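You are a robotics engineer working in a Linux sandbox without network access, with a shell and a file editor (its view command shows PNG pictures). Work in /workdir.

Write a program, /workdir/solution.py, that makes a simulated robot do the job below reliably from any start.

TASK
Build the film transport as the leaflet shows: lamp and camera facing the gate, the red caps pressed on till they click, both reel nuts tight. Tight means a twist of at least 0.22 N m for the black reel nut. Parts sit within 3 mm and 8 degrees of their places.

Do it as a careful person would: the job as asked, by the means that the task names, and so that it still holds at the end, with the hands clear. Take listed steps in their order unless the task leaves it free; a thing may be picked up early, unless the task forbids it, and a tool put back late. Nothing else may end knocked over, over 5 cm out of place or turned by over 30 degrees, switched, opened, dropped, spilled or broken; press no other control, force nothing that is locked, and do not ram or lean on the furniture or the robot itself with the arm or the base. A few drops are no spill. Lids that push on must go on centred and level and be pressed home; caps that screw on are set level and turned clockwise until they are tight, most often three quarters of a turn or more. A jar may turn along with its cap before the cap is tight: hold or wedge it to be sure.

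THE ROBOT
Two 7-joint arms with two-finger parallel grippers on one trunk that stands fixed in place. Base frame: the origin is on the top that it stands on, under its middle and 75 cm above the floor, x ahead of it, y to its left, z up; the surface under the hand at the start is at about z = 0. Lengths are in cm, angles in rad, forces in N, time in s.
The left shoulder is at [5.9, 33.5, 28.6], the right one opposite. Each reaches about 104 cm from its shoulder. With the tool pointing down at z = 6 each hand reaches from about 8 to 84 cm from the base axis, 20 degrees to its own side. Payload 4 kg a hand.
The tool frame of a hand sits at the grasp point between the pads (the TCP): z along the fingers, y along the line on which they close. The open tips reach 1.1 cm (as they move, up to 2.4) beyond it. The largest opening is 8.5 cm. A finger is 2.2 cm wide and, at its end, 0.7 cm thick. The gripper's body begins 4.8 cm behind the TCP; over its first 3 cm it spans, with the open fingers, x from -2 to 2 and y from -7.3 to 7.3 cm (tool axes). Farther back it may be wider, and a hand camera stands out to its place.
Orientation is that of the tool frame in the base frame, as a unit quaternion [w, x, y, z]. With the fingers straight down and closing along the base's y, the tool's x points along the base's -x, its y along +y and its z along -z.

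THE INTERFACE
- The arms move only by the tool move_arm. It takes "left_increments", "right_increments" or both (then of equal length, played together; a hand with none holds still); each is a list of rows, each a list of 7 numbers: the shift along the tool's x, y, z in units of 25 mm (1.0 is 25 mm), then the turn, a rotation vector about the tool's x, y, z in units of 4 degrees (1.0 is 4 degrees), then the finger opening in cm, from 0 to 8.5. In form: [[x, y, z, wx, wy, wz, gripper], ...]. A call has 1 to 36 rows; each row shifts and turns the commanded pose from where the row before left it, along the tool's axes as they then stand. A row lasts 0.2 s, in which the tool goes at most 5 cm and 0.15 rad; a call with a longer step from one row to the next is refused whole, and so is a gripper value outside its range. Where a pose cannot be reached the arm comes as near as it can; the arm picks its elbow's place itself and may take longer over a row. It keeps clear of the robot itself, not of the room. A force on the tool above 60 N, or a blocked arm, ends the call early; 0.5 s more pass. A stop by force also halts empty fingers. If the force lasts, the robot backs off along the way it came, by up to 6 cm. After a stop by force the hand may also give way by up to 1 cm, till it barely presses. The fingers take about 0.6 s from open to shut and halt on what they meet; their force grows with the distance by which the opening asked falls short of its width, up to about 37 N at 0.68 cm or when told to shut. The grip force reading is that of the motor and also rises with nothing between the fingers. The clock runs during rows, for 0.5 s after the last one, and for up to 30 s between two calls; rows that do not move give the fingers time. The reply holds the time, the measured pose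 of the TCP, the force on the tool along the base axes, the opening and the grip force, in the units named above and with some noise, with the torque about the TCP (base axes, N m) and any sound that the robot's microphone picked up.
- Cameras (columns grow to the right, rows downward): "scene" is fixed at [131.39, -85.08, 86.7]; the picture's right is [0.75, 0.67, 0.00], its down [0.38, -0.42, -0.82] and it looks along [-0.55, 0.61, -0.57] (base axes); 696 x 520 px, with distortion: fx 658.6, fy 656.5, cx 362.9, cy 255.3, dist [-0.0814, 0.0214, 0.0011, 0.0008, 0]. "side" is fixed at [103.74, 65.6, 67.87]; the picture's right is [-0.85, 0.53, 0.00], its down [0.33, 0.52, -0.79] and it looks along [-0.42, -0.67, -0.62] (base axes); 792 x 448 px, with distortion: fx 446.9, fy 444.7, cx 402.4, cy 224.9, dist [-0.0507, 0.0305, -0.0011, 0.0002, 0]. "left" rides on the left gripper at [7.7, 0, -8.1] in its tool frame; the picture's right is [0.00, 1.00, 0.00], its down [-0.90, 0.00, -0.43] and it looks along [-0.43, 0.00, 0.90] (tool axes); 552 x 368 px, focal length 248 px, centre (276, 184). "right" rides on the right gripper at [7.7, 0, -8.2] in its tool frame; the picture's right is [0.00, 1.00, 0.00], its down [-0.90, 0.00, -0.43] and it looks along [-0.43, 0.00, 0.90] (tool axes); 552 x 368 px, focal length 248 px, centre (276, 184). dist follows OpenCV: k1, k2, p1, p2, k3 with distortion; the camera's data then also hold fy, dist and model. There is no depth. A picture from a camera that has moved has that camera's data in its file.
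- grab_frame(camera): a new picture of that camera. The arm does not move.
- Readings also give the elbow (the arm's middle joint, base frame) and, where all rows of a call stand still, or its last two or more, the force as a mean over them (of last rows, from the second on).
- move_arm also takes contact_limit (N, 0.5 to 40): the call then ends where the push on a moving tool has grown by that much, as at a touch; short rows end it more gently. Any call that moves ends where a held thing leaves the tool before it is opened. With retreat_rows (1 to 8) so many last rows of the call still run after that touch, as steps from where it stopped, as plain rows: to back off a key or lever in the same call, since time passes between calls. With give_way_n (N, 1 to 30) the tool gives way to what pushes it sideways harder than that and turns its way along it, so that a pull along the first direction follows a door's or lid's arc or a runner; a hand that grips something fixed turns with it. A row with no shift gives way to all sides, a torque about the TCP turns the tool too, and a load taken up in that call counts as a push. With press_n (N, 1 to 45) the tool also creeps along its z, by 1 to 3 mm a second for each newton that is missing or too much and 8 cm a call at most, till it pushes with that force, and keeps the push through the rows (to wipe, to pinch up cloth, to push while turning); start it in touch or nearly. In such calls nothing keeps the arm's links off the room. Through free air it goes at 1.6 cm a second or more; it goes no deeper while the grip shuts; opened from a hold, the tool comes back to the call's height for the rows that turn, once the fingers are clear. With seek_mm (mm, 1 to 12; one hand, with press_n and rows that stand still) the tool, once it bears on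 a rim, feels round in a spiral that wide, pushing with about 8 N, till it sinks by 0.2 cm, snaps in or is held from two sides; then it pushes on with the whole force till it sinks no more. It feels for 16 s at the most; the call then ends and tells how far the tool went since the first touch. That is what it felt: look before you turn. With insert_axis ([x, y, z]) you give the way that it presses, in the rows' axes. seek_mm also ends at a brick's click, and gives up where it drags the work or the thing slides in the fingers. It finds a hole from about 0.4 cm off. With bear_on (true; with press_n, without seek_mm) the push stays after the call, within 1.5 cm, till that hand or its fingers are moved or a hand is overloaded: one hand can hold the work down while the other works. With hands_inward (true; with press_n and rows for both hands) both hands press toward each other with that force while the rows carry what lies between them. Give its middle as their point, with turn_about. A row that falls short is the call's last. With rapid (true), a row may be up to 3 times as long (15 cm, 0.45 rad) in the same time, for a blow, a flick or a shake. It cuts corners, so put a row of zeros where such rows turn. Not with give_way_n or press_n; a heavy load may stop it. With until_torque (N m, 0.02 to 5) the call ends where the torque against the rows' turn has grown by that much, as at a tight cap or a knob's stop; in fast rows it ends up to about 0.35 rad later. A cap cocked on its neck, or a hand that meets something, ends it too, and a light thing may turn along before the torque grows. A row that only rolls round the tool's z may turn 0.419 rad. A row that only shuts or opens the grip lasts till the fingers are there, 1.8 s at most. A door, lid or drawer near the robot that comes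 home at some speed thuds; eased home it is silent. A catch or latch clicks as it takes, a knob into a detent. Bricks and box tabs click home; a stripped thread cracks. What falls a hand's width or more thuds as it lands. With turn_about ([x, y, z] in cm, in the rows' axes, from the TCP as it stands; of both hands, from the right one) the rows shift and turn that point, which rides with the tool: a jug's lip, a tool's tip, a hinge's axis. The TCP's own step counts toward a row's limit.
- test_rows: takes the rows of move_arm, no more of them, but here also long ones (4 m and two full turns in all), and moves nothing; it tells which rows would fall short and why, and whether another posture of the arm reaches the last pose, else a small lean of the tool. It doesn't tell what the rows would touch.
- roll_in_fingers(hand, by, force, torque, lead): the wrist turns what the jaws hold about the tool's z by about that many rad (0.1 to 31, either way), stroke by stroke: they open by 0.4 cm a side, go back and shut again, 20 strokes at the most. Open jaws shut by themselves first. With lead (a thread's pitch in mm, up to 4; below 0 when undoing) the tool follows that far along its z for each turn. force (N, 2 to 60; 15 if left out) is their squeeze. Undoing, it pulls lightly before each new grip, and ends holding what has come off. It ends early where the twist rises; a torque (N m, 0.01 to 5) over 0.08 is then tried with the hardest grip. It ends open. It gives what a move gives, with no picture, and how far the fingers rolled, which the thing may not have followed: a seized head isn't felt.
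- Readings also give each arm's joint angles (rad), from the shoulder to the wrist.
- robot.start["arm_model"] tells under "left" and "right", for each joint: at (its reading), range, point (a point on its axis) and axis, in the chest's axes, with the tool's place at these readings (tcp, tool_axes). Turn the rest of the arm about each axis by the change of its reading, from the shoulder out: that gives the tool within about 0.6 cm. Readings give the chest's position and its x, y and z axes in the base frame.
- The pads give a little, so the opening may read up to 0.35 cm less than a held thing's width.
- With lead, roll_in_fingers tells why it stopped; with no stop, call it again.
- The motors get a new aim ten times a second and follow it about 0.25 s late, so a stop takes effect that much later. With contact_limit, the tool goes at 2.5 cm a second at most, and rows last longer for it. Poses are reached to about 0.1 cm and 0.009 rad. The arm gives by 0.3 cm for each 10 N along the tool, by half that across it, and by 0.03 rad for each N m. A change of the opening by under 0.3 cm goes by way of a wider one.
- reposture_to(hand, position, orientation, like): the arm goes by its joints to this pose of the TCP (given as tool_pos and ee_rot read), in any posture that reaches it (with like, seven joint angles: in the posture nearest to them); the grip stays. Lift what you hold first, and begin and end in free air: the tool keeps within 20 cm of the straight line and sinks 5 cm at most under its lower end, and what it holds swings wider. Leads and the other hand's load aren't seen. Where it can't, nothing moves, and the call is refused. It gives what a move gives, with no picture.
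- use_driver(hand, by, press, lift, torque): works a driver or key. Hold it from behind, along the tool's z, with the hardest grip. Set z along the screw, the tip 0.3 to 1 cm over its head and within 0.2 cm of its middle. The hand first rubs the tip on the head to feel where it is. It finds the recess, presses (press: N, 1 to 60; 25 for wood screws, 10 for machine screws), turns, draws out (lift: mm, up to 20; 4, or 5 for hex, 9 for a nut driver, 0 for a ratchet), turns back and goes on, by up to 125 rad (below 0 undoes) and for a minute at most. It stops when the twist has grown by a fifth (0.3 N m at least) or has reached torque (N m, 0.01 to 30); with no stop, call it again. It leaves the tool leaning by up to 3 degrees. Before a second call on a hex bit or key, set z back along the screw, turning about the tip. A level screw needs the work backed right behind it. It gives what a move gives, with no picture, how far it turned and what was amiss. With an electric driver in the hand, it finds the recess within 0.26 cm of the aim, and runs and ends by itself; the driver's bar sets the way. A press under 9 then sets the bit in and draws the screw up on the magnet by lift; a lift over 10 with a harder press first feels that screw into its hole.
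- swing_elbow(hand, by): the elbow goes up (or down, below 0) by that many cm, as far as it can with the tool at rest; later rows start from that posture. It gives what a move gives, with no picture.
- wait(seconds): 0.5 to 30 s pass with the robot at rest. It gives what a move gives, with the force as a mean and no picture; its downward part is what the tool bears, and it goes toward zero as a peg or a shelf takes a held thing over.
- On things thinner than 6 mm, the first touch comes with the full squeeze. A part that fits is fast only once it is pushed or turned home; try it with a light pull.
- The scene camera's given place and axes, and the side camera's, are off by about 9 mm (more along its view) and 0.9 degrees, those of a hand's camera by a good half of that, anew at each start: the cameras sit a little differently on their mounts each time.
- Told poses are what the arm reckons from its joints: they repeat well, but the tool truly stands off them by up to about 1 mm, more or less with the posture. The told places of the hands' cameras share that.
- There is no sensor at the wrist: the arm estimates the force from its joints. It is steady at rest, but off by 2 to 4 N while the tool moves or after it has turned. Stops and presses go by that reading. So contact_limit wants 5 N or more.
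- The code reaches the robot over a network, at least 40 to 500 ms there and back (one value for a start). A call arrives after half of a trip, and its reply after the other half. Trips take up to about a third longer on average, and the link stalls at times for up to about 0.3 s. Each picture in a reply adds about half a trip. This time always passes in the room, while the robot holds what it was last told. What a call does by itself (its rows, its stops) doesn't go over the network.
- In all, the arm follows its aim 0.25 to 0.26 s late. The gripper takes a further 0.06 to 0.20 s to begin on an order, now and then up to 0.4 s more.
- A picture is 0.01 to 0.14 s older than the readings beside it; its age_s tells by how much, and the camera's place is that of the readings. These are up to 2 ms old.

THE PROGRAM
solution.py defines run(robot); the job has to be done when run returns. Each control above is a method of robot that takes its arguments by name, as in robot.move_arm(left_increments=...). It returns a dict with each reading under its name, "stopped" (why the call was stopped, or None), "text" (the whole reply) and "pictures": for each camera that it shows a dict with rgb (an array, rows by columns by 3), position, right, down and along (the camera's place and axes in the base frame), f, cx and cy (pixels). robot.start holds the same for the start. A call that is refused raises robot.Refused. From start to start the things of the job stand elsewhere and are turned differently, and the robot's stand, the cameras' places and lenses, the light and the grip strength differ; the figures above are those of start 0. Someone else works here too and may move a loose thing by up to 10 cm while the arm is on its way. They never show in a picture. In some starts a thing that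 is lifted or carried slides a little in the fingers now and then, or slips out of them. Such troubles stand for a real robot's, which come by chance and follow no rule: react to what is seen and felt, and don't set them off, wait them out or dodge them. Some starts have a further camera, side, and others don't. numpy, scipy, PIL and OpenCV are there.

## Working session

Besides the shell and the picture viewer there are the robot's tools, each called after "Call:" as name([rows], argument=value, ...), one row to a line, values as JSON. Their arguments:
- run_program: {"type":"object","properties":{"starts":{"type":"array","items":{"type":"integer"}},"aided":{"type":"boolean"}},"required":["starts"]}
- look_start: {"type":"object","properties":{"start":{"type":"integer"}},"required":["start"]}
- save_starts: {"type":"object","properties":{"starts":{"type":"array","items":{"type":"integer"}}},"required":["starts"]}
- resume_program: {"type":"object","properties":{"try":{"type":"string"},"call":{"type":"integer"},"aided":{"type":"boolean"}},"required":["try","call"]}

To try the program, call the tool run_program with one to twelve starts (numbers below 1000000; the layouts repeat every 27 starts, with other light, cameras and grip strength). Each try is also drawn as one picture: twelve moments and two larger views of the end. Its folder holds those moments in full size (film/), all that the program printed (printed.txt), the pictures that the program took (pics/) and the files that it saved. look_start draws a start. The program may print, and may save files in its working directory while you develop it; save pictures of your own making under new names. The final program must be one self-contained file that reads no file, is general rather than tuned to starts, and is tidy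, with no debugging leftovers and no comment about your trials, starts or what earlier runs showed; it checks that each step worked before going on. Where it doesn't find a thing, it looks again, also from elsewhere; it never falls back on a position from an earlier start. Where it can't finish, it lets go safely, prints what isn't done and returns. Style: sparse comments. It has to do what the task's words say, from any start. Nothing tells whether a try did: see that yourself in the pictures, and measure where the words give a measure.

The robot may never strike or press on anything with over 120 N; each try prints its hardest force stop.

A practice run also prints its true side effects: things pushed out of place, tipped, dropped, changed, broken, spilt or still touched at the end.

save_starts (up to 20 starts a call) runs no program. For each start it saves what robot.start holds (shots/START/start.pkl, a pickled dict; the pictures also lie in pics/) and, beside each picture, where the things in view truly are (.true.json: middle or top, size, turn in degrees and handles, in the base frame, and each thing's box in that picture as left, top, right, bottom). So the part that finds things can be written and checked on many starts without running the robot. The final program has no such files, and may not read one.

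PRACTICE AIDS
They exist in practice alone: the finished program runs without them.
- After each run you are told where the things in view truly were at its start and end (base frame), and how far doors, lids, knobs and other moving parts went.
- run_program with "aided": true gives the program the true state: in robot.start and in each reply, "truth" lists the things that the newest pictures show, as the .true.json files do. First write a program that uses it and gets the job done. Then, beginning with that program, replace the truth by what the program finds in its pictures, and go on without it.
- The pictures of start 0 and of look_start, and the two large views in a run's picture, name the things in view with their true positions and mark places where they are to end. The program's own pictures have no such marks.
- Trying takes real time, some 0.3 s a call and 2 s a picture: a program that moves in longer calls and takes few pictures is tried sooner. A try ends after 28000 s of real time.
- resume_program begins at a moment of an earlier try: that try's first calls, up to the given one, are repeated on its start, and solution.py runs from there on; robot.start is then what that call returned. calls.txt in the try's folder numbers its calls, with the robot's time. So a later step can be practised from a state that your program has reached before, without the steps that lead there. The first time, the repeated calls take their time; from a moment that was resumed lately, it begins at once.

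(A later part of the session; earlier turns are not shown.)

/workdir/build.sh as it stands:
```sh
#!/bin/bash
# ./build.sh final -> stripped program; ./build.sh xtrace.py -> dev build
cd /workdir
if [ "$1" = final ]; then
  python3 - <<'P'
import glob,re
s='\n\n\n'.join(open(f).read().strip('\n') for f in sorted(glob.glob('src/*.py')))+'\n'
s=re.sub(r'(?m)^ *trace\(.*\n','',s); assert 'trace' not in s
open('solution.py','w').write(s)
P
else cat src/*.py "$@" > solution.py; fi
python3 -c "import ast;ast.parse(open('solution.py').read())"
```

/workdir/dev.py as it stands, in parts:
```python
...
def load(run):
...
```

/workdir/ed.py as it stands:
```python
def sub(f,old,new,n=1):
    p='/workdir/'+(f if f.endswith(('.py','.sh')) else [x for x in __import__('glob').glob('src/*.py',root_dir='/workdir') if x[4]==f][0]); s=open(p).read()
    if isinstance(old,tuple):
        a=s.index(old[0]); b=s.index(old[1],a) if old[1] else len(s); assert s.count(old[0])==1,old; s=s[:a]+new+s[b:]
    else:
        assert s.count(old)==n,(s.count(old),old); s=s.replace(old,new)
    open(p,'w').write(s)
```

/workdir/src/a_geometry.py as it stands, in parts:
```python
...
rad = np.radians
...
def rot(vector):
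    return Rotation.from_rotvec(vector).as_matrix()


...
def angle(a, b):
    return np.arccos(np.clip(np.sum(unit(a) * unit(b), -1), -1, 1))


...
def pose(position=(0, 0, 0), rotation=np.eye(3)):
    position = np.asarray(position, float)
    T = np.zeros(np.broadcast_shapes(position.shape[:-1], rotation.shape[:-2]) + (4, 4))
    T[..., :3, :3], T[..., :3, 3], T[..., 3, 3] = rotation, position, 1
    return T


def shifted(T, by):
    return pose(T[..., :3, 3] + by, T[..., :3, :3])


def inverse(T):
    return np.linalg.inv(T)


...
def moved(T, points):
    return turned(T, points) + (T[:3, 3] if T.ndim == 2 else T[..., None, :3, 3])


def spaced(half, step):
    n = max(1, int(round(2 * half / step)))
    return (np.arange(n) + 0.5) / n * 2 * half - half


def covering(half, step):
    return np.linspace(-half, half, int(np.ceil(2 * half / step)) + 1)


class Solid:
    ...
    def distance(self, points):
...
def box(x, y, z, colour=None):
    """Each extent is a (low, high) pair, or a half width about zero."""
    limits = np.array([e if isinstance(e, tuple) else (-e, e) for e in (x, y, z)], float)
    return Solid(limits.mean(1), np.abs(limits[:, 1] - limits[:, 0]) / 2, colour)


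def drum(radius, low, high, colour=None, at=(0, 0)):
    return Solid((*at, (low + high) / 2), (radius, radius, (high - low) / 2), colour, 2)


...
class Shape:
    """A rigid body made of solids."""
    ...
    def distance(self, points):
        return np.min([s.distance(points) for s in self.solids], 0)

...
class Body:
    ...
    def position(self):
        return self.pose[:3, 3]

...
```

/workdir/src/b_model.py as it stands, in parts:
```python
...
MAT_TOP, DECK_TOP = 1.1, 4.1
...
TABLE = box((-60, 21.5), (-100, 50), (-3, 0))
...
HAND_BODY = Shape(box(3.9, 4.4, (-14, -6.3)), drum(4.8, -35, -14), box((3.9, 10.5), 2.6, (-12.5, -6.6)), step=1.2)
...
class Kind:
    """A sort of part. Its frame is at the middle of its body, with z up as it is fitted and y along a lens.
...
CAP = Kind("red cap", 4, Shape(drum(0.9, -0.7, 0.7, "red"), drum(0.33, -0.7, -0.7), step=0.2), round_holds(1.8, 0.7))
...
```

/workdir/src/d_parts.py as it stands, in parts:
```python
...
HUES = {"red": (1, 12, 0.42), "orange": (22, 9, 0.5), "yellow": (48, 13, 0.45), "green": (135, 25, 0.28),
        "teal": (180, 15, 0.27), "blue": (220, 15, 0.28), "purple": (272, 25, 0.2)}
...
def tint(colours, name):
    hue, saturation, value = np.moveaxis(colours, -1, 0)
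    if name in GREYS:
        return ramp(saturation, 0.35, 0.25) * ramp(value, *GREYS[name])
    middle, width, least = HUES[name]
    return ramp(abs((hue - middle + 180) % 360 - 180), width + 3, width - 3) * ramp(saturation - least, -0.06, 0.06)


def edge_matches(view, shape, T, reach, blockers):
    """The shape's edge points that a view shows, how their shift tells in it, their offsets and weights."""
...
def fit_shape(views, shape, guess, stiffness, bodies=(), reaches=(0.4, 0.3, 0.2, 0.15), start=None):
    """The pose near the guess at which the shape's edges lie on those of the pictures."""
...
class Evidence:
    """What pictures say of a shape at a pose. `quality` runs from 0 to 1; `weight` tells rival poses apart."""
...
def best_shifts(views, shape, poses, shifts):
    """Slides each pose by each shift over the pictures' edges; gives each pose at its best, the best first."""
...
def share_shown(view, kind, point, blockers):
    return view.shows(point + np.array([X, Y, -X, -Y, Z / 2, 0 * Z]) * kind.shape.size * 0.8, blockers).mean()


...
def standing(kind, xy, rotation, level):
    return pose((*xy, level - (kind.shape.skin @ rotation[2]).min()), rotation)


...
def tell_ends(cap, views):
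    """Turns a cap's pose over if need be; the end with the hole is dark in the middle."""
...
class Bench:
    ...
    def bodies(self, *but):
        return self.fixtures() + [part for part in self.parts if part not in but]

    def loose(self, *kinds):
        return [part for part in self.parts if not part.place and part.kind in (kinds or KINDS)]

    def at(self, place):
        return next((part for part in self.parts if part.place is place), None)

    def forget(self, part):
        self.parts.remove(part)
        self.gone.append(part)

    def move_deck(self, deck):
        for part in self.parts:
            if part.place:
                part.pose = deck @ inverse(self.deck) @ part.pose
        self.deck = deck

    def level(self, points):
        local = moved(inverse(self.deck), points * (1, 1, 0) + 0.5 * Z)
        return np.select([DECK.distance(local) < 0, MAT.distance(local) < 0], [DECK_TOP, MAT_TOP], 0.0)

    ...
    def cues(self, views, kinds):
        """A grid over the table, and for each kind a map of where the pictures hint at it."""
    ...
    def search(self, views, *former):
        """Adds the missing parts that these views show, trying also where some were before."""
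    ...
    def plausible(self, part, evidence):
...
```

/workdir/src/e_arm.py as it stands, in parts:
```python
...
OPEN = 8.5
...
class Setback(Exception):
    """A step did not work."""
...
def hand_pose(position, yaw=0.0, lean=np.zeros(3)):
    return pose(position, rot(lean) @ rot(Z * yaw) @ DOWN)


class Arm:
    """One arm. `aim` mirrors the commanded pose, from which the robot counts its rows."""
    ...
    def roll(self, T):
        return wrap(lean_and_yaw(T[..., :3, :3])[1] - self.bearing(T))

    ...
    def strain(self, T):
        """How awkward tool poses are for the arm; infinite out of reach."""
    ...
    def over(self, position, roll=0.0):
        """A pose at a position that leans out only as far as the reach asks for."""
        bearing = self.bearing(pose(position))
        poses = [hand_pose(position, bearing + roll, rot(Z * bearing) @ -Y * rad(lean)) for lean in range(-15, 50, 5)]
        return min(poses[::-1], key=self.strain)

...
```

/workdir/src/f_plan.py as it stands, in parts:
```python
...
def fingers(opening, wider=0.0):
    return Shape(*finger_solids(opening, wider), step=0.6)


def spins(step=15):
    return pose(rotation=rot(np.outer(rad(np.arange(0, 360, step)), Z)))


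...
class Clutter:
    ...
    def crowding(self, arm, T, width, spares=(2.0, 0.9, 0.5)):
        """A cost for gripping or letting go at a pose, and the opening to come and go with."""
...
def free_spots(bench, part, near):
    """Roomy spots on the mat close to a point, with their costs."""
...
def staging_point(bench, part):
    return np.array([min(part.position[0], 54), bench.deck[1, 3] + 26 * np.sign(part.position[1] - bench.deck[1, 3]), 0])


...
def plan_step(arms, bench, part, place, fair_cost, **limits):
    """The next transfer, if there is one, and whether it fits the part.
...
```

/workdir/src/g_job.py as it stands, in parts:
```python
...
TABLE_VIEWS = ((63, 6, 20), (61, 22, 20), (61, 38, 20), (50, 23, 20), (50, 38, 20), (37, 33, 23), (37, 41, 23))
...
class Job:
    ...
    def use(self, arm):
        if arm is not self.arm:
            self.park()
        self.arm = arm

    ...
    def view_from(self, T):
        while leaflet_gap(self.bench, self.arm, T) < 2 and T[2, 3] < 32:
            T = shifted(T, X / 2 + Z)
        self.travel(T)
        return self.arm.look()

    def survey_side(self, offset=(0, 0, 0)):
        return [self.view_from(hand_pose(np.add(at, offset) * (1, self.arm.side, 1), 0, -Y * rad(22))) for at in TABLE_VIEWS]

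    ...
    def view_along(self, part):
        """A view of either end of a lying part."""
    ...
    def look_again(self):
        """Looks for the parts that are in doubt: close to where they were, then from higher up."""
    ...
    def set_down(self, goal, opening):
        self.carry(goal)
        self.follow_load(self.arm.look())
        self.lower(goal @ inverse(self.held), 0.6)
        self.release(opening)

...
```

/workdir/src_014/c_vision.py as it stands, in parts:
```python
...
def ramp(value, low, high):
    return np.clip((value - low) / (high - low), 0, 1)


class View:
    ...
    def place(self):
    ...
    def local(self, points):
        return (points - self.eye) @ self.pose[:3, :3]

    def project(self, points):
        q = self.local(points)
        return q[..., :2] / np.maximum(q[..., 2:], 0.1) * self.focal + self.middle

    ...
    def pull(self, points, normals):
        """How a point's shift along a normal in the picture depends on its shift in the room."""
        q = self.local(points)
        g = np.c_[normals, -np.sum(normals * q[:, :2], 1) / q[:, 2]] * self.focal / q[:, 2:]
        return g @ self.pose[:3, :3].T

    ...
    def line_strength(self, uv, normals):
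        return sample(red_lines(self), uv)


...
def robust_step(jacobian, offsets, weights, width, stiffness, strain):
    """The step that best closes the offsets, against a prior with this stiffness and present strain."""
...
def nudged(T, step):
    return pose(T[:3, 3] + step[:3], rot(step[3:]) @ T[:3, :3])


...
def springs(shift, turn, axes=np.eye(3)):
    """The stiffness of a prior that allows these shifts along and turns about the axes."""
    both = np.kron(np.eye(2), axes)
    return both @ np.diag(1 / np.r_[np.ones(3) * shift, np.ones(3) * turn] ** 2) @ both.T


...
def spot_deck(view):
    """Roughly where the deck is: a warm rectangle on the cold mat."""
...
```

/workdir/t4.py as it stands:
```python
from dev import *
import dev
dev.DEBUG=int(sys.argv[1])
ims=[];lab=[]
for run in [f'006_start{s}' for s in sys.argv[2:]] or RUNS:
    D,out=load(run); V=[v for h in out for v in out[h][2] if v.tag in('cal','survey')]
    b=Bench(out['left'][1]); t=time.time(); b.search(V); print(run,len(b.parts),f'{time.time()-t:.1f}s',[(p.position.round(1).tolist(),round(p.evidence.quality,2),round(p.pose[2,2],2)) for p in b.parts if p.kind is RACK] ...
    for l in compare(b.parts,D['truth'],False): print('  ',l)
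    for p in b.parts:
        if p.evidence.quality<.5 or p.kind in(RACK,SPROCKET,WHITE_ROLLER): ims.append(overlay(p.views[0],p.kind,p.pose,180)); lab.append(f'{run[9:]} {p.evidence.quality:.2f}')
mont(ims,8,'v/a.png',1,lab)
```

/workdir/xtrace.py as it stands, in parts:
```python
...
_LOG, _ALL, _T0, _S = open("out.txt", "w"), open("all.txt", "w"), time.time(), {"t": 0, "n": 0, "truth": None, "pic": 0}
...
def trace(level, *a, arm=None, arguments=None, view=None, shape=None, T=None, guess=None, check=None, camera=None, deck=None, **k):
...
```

```bash
cd /workdir && python3 - <<'E'
from ed import sub
sub('b',('GATE = Kind(','PLATE = Kind('),'''GATE = Kind("film gate", 1,
            Shape(box(2.4, 1.1, 2.3, "black"), box(1.61, 0.22, (2.3, 2.3)), box(2.4, 1.1, (-0.25, -0.25)),
                  *[box(0.5, (y, y), (0.42, 1.18)) for y in (-1.1, 1.1)], step=0.4),
            [(box(2.4, 1.1, 2.3), 1, 0.2), (box(2.4, 1.1, 2.3), 0, 0)], Z, Kind.rests + ((0, 90),))
''')
sub('b',('PLATTER = Kind(','NUT = Kind('),'''PLATTER = Kind("reel platter", 2,
               Shape(drum(4.6, -0.95, -0.65, "metal"), drum(1.22, -0.65, 0.95), drum(0.45, 0.95, 0.95), step=0.45),
               [(box(0, 1.22, (-0.65, 0.95)), 1, 0)], rests=((0, 0),))
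''')
sub('b','(0.75, 0.75))), [], Z, ((0, 0), (90, 0)))','(0.75, 0.75))),\n            [], Z, ((0, 0), (90, 0)))')
sub('d','''        found = [edge_matches(view, shape, T, max(2, reach * view.scale(T[:3, 3])), b) for view, b in zip(views, blockers)]''','''        found = [edge_matches(view, shape, T, max(2, reach * view.scale(T[:3, 3])), hiding)
                 for view, hiding in zip(views, blockers)]''')
sub('d','''share_shown(view, CAP, cap.position, ()) for view in views]''','''share_shown(view, CAP, cap.position, ())
              for view in views]''')
sub('d','''                cues[kind][shown] += weight * (tint(colours, kind.colour) if kind.colour in (*HUES, "black") else curved)''','''                cues[kind][shown] += weight * (tint(colours, kind.colour) if kind.colour in STRIKING else curved)''')
sub('d','shape.patches[0][0] in (*HUES, "black"))','shape.patches[0][0] in STRIKING)')
sub('d','TWINS = {','STRIKING = (*HUES, "black")\nTWINS = {')
sub('d','''            apart = [np.linalg.norm(view.project(part.position) - view.project(other.position)) / view.scale(part.position)
                     for view in part.views]
''','''            apart = [view.apart(part.position, other.position) for view in part.views]
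''')
sub('c','''    def shows(self, points''','''    def apart(self, point, other):
        """How far from a point another one appears, in cm."""
        return np.linalg.norm(self.project(point) - self.project(other)) / self.scale(point)

    def shows(self, points''')
sub('c','def line_strength(self, uv, normals)','def line_strength(self, uv, _normals)')
sub('d','self.plausible(part, evidence)','self.plausible(part)'); sub('d','def plausible(self, part, evidence)','def plausible(self, part)')
sub('d','''        for guess, reaches in ((self.deck, (0.45, 0.3, 0.2, 0.15, 0.1)), (None, (1.2, 0.9, 0.6, 0.4, 0.3, 0.2, 0.15, 0.1))):
            deck = guess = spot_deck(view) if guess is None else guess
            for reach in np.maximum(np.array(reaches) * min(view.scale(deck[:3, 3] + DECK_TOP * Z), 20), 2):
''','''        for guess, coarse in ((self.deck, [0.45]), (None, [1.2, 0.9, 0.6, 0.4])):
            deck = guess = spot_deck(view) if guess is None else guess
            scale = min(view.scale(deck[:3, 3] + DECK_TOP * Z), 20)
            for reach in np.maximum(np.r_[coarse, 0.3, 0.2, 0.15, 0.1] * scale, 2):
''')
sub('d','''                found = [(points, view.pull(points, normals), np.sum((uv - view.project(points)) * normals, 1), weights)]
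''','''                offsets = np.sum((uv - view.project(points)) * normals, 1)
                found = [(points, view.pull(points, normals), offsets, weights)]
''')
# one helper for the pose step
sub('c','''def difference(T, reference):''','''def aligned(T, points, pulls, offsets, weights, width, stiffness, guess):
    """The pose that brings a body's points nearer to where pictures show them, held back towards a guess."""
    jacobian = np.c_[pulls, np.cross(points - T[:3, 3], pulls)]
    return nudged(T, robust_step(jacobian, offsets, weights, width, stiffness, difference(T, guess)))


def difference(T, reference):''')
sub('d','''                points, g, offsets, weights = (np.concatenate(a) for a in zip(*found))
                deck = nudged(deck, robust_step(np.c_[g, np.cross(points - deck[:3, 3], g)], offsets, weights, reach / 3,
                                                springs((0.5, 0.5, 1e-4), (1e-5, 1e-5, 0.02)), difference(deck, guess)))
''','''                points, pulls, offsets, weights = (np.concatenate(a) for a in zip(*found))
                deck = aligned(deck, points, pulls, offsets, weights, reach / 3, SLIDING, guess)
''')
sub('d','LOOSE = springs(0.5, 0.3)\n','LOOSE = springs(0.5, 0.3)\nSLIDING = springs((0.5, 0.5, 1e-4), (1e-5, 1e-5, 0.02))\n')
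sub('d','''        points, g, offsets, weights = (np.concatenate(a) for a in zip(*found))
        T = nudged(T, robust_step(np.c_[g, np.cross(points - T[:3, 3], g)], offsets, 0.15 * weights, 0.3 + 3 * reach,
                                  stiffness, difference(T, guess)))
''','''        points, pulls, offsets, weights = (np.concatenate(a) for a in zip(*found))
        T = aligned(T, points, pulls, offsets, 0.15 * weights, 0.3 + 3 * reach, stiffness, guess)
''')
sub('c','''        offsets, g = np.sum((uv - view.project(points)) * normals, 1), view.pull(points, normals)
        deck = nudged(deck, robust_step(np.c_[g, np.cross(points - deck[:3, 3], g)], offsets, weights, reach / 4,
                                        stiffness, difference(deck, guess)))
''','''        offsets = np.sum((uv - view.project(points)) * normals, 1)
        deck = aligned(deck, points, view.pull(points, normals), offsets, weights, reach / 4, stiffness, guess)
''')
sub('d','''        """Finds the deck anew by its marks and the parts on it, for it may slide. Tells whether the view shows it."""''','''        """Finds the deck anew by its marks and the parts on it, for it may slide."""''')
sub('d','''                self.move_deck(deck)
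                return True
        return False
''','''                self.move_deck(deck)
                break
''')
sub('e','''"""Flies along a route. Where the wrist would flip over or run out of turn, the arm goes by its joints, higher up."""''','''"""Flies along a route; by the joints and higher up where the wrist would flip over or run out of turn."""''')
sub('e','(lean_b, yaw_b)','(lean_b, _)')
sub('f','''        spots = face.centre + np.array(list(itertools.product(*[spaced(h, h / 4 + 1e-3) for h in face.half * (1 - closing)])))
''','''        grid = [spaced(h, h / 4 + 1e-3) for h in face.half * (1 - closing)]
        spots = face.centre + np.array(list(itertools.product(*grid)))
''')
sub('f','''            costs = cost + 2.5 * np.maximum(1 - share, 0) + np.interp(np.abs(local[..., 0].mean(1)) * (half < 1.5 or 0.4), (0, 0.45, 0.9), (0, 0.4, 3))
''','''            off_centre = np.abs(local[..., 0].mean(1)) * (1 if half < 1.5 else 0.4)
            costs = cost + 2.5 * np.maximum(1 - share, 0) + np.interp(off_centre, (0, 0.45, 0.9), (0, 0.4, 3))
''')
sub('f','''    return min(leaflet.distance(links).min() - 5, leaflet.distance(moved(T, np.r_[HAND_BODY.skin, fingers(OPEN).skin])).min())
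''','''    hand = moved(T, np.r_[HAND_BODY.skin, fingers(OPEN).skin])
    return min(leaflet.distance(links).min() - 5, leaflet.distance(hand).min())
''')
sub('f','''            cost = 0.8 * extra ** 2 + 2 * ramp(gap, 0.7, 0.1) ** 2 + np.interp(ground, (0, 0.1, 0.25), (5, 1, 0)) + ramp(body, 2, 0.5)
''','''            cost = 0.8 * extra ** 2 + 2 * ramp(gap, 0.7, 0.1) ** 2 + ramp(body, 2, 0.5)
            cost += np.interp(ground, (0, 0.1, 0.25), (5, 1, 0))
''')
sub('f','''                alike = np.einsum("sab,gbc,ac->sg", ends[end][:, :3, :3], G[:, :3, :3], (ends[end][picks[end]] @ G[g])[:3, :3],
                                  optimize=True)
''','''                failed = ends[end][picks[end]] @ G[g]
                alike = np.einsum("sab,gbc,ac->sg", ends[end][:, :3, :3], G[:, :3, :3], failed[:3, :3], optimize=True)
''')
sub('f','''    return min([arm.strain(H) + clutter.crowding(arm, H, 3.0)[0] for arm, H in hands if arm.strain(H) < 7], default=np.inf)
''','''    costs = [arm.strain(H) + clutter.crowding(arm, H, 3.0)[0] for arm, H in hands if arm.strain(H) < 7]
    return min(costs, default=np.inf)
''')
sub('f','''    return np.array([min(part.position[0], 54), bench.deck[1, 3] + 26 * np.sign(part.position[1] - bench.deck[1, 3]), 0])
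''','''    """A point beside the deck that the arm on a part's side reaches from all round."""
    middle = bench.deck[1, 3]
    return np.array([min(part.position[0], 54), middle + 26 * np.sign(part.position[1] - middle), 0])
''')
sub('f','''    for (spot, cost), rest, spin in itertools.product(free_spots(bench, part, staging_point(bench, part)), rests, spins(20)):
''','''    spots = free_spots(bench, part, staging_point(bench, part))
    for (spot, cost), rest, spin in itertools.product(spots, rests, spins(20)):
''')
sub('f','''            tip = hand_pose(centre + aside * across + (0.25 + lean) * Z, yaw, rot(Z * arm.bearing(part.pose)) @ -Y * lean)
''','''            outward = rot(Z * arm.bearing(part.pose)) @ -Y
            tip = hand_pose(centre + aside * across + (0.25 + lean) * Z, yaw, lean * outward)
''')
sub('f','''                safe = bench.level(beyond) == bench.level(centre) and TABLE.distance(moved(inverse(bench.deck), beyond) * (1, 1, 0)) <= 0
                if not safe or min(gaps[:length + 1]) < min(gaps[0], 0.2) - 0.05:
''','''                falls = TABLE.distance(moved(inverse(bench.deck), beyond) * (1, 1, 0)) > 0
                blocked = min(gaps[:length + 1]) < min(gaps[0], 0.2) - 0.05
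                if falls or blocked or bench.level(beyond) != bench.level(centre):
''')
sub('f','''                cost = 6 * ramp(gaps[length], 3, 0) + length / 4 + np.linalg.norm(beyond - staging_point(bench, part)) / 2
                cost += abs(aside)''','''                cost = 6 * ramp(gaps[length], 3, 0) + np.linalg.norm(beyond - staging_point(bench, part)) / 2
                cost += length / 4 + abs(aside)''')
sub('g','''        return [self.view_from(hand_pose(np.add(at, offset) * (1, self.arm.side, 1), 0, -Y * rad(22))) for at in TABLE_VIEWS]
''','''        spots = np.add(TABLE_VIEWS, offset) * (1, self.arm.side, 1)
        return [self.view_from(hand_pose(spot, 0, -Y * rad(22))) for spot in spots]
''')
sub('g',('        self.use(min(self.arms, key=lambda arm: arm.strain(arm.over(point))','    def view_along'),'''        self.use(min(self.arms, key=lambda arm: arm.strain(arm.over(point)) - arm.side * point[1] / 30
                     - 0.5 * (arm is self.arm)))
        bearing, rolls = self.arm.bearing(pose(point)), np.array([1.6, 0, -1.6])
        if self.arm.roll(self.arm.aim) < 0:
            rolls = -rolls
        spots = [point + rot(Z * (bearing + roll)) @ X * abs(roll) for roll in rolls]
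        return [self.view_from(self.arm.over(spot, roll)) for spot, roll in zip(spots, rolls)]

''')
sub('g',('                    self.bench.search(self.survey_side(offset) +','        raise Setback(f"no {place.kind.name}'),'''                    views = self.survey_side(offset) + [self.view_from(arm.over(self.bench.deck[:3, 3] + 20 * Z))]
                    self.bench.search(views)
        for _ in range(4):
            part = max(self.bench.loose(place.kind), key=lambda part: part.position[1] * place.pose[1, 3], default=None)
            if not part:
                break
            if part.studied or (part.resting and part.tilt < 0.1 and len(part.views) > 1):
                if part.kind is CAP:
                    tell_ends(part, part.views if abs(part.pose[2, 2]) > 0.8 else [self.view_along(part)])
                return part
            self.bench.forget(part)
            self.look_again()
''')
sub('g',('        fits = [fit_shape([view], shape, guess, springs((0.15','        trace(1, "in hand"'),'''        firm = springs((0.15, 0.06, 0.04), (0.004, 0.01, 0.02), axes)
        slack = springs((0.5, 0.06, 0.4), (0.004, 0.15, 0.02), axes)
        fits = [fit_shape([view], shape, guess, firm, (), (0.25, 0.15, 0.1))]
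        qualities = [Evidence([view], shape, fits[0]).quality]
        pivot = view.tool @ pose(1.6 * Z)
        tipped = pivot @ pose(rotation=rot(np.outer(rad(np.arange(-30, 31, 6)), Y))) @ inverse(pivot) @ guess
        slides = np.array([axes[:, 0] * x - Z * z for x in covering(0.9, 0.15) for z in np.arange(0, 1.3, 0.2)])
        for start in best_shifts([view], shape, tipped, slides)[:3]:
            T = fit_shape([view], shape, guess, slack, (), (0.2, 0.15, 0.1), start)
            slid = view.apart(T[:3, 3], fits[0][:3, 3]) > 0.15 or angle(T[:3, 2], fits[0][:3, 2]) > rad(7)
            fits.append(T)
            qualities.append(Evidence([view], shape, T).quality - (0.1 if slid else 1))
''')
sub('g','''            seated, perched = (Evidence([view], shape, shifted(bench.deck @ goal, z * Z), bodies) for z in (0, place.snag))
''','''            seated = Evidence([view], shape, bench.deck @ goal, bodies)
            perched = Evidence([view], shape, shifted(bench.deck @ goal, place.snag * Z), bodies)
''')
sub('g','''            bodies = [body for body in bench.bodies() if getattr(body, "place", None) is not place]
''','''            bodies = bench.bodies(bench.at(place))
''')
sub('g','''        transfer, fits = plan_step(self.arms, self.bench, part, place, 17 + 3 * goes, reaches=self.reaches, variety=variety)
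''','''        transfer, fits = plan_step(self.arms, self.bench, part, place, fair_cost=17 + 3 * goes,
                                   reaches=self.reaches, variety=variety)
''')
sub('g','''                    self.set_down(standing(self.load.kind, spot[:2], (arm.aim @ self.held)[:3, :3], MAT_TOP), arm.width + 2)
''','''                    goal = standing(self.load.kind, spot[:2], (arm.aim @ self.held)[:3, :3], MAT_TOP)
                    self.set_down(goal, arm.width + 2)
''')
E
./build.sh final && python3 lint.py; grep -n "def ed\|^import\|^from" t8.py; time python3 t4.py 0 7 25 2>&1 | tail -12
cat >> xtrace.py <<'E'
_START = int(re.search(r"start(\d+)", os.getcwd())[1]) if "start" in os.getcwd() else -1
_feel = Arm.feel_down
def _feel_down(self, force):
    if force >= 18 and _START % 3 == 0 and _S.setdefault("skipped", 0) < 4:
        _S["skipped"] += 1; return
    _feel(self, force)
Arm.feel_down = _feel_down
E
./build.sh xtrace.py
```

```text
unused var line_strength _normals
unused globals set()
unused attrs set()
1:from dev import *
006_start7 21 31.3s [([71.8, 17.1, 1.9], np.float64(0.68), np.float64(1.0))]
   blue core [ 72.  -38.3   1.5] d=0.25 tilt 21/18 dyaw 0 q=0.80 rest=False nv=2
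   green roller [75.3  4.   2.1] d=0.26 tilt 0/0 dyaw 0 q=0.90 rest=True nv=4
   film gate [ 74.  -23.1   3.4] d=0.26 tilt 0/0 dyaw 0 q=0.58 rest=True nv=4
006_start25 21 29.5s [([71.8, 11.9, 2.0], np.float64(0.72), np.float64(1.0))]
real	1m4.649s
user	1m5.164s
sys	0m0.318s
```

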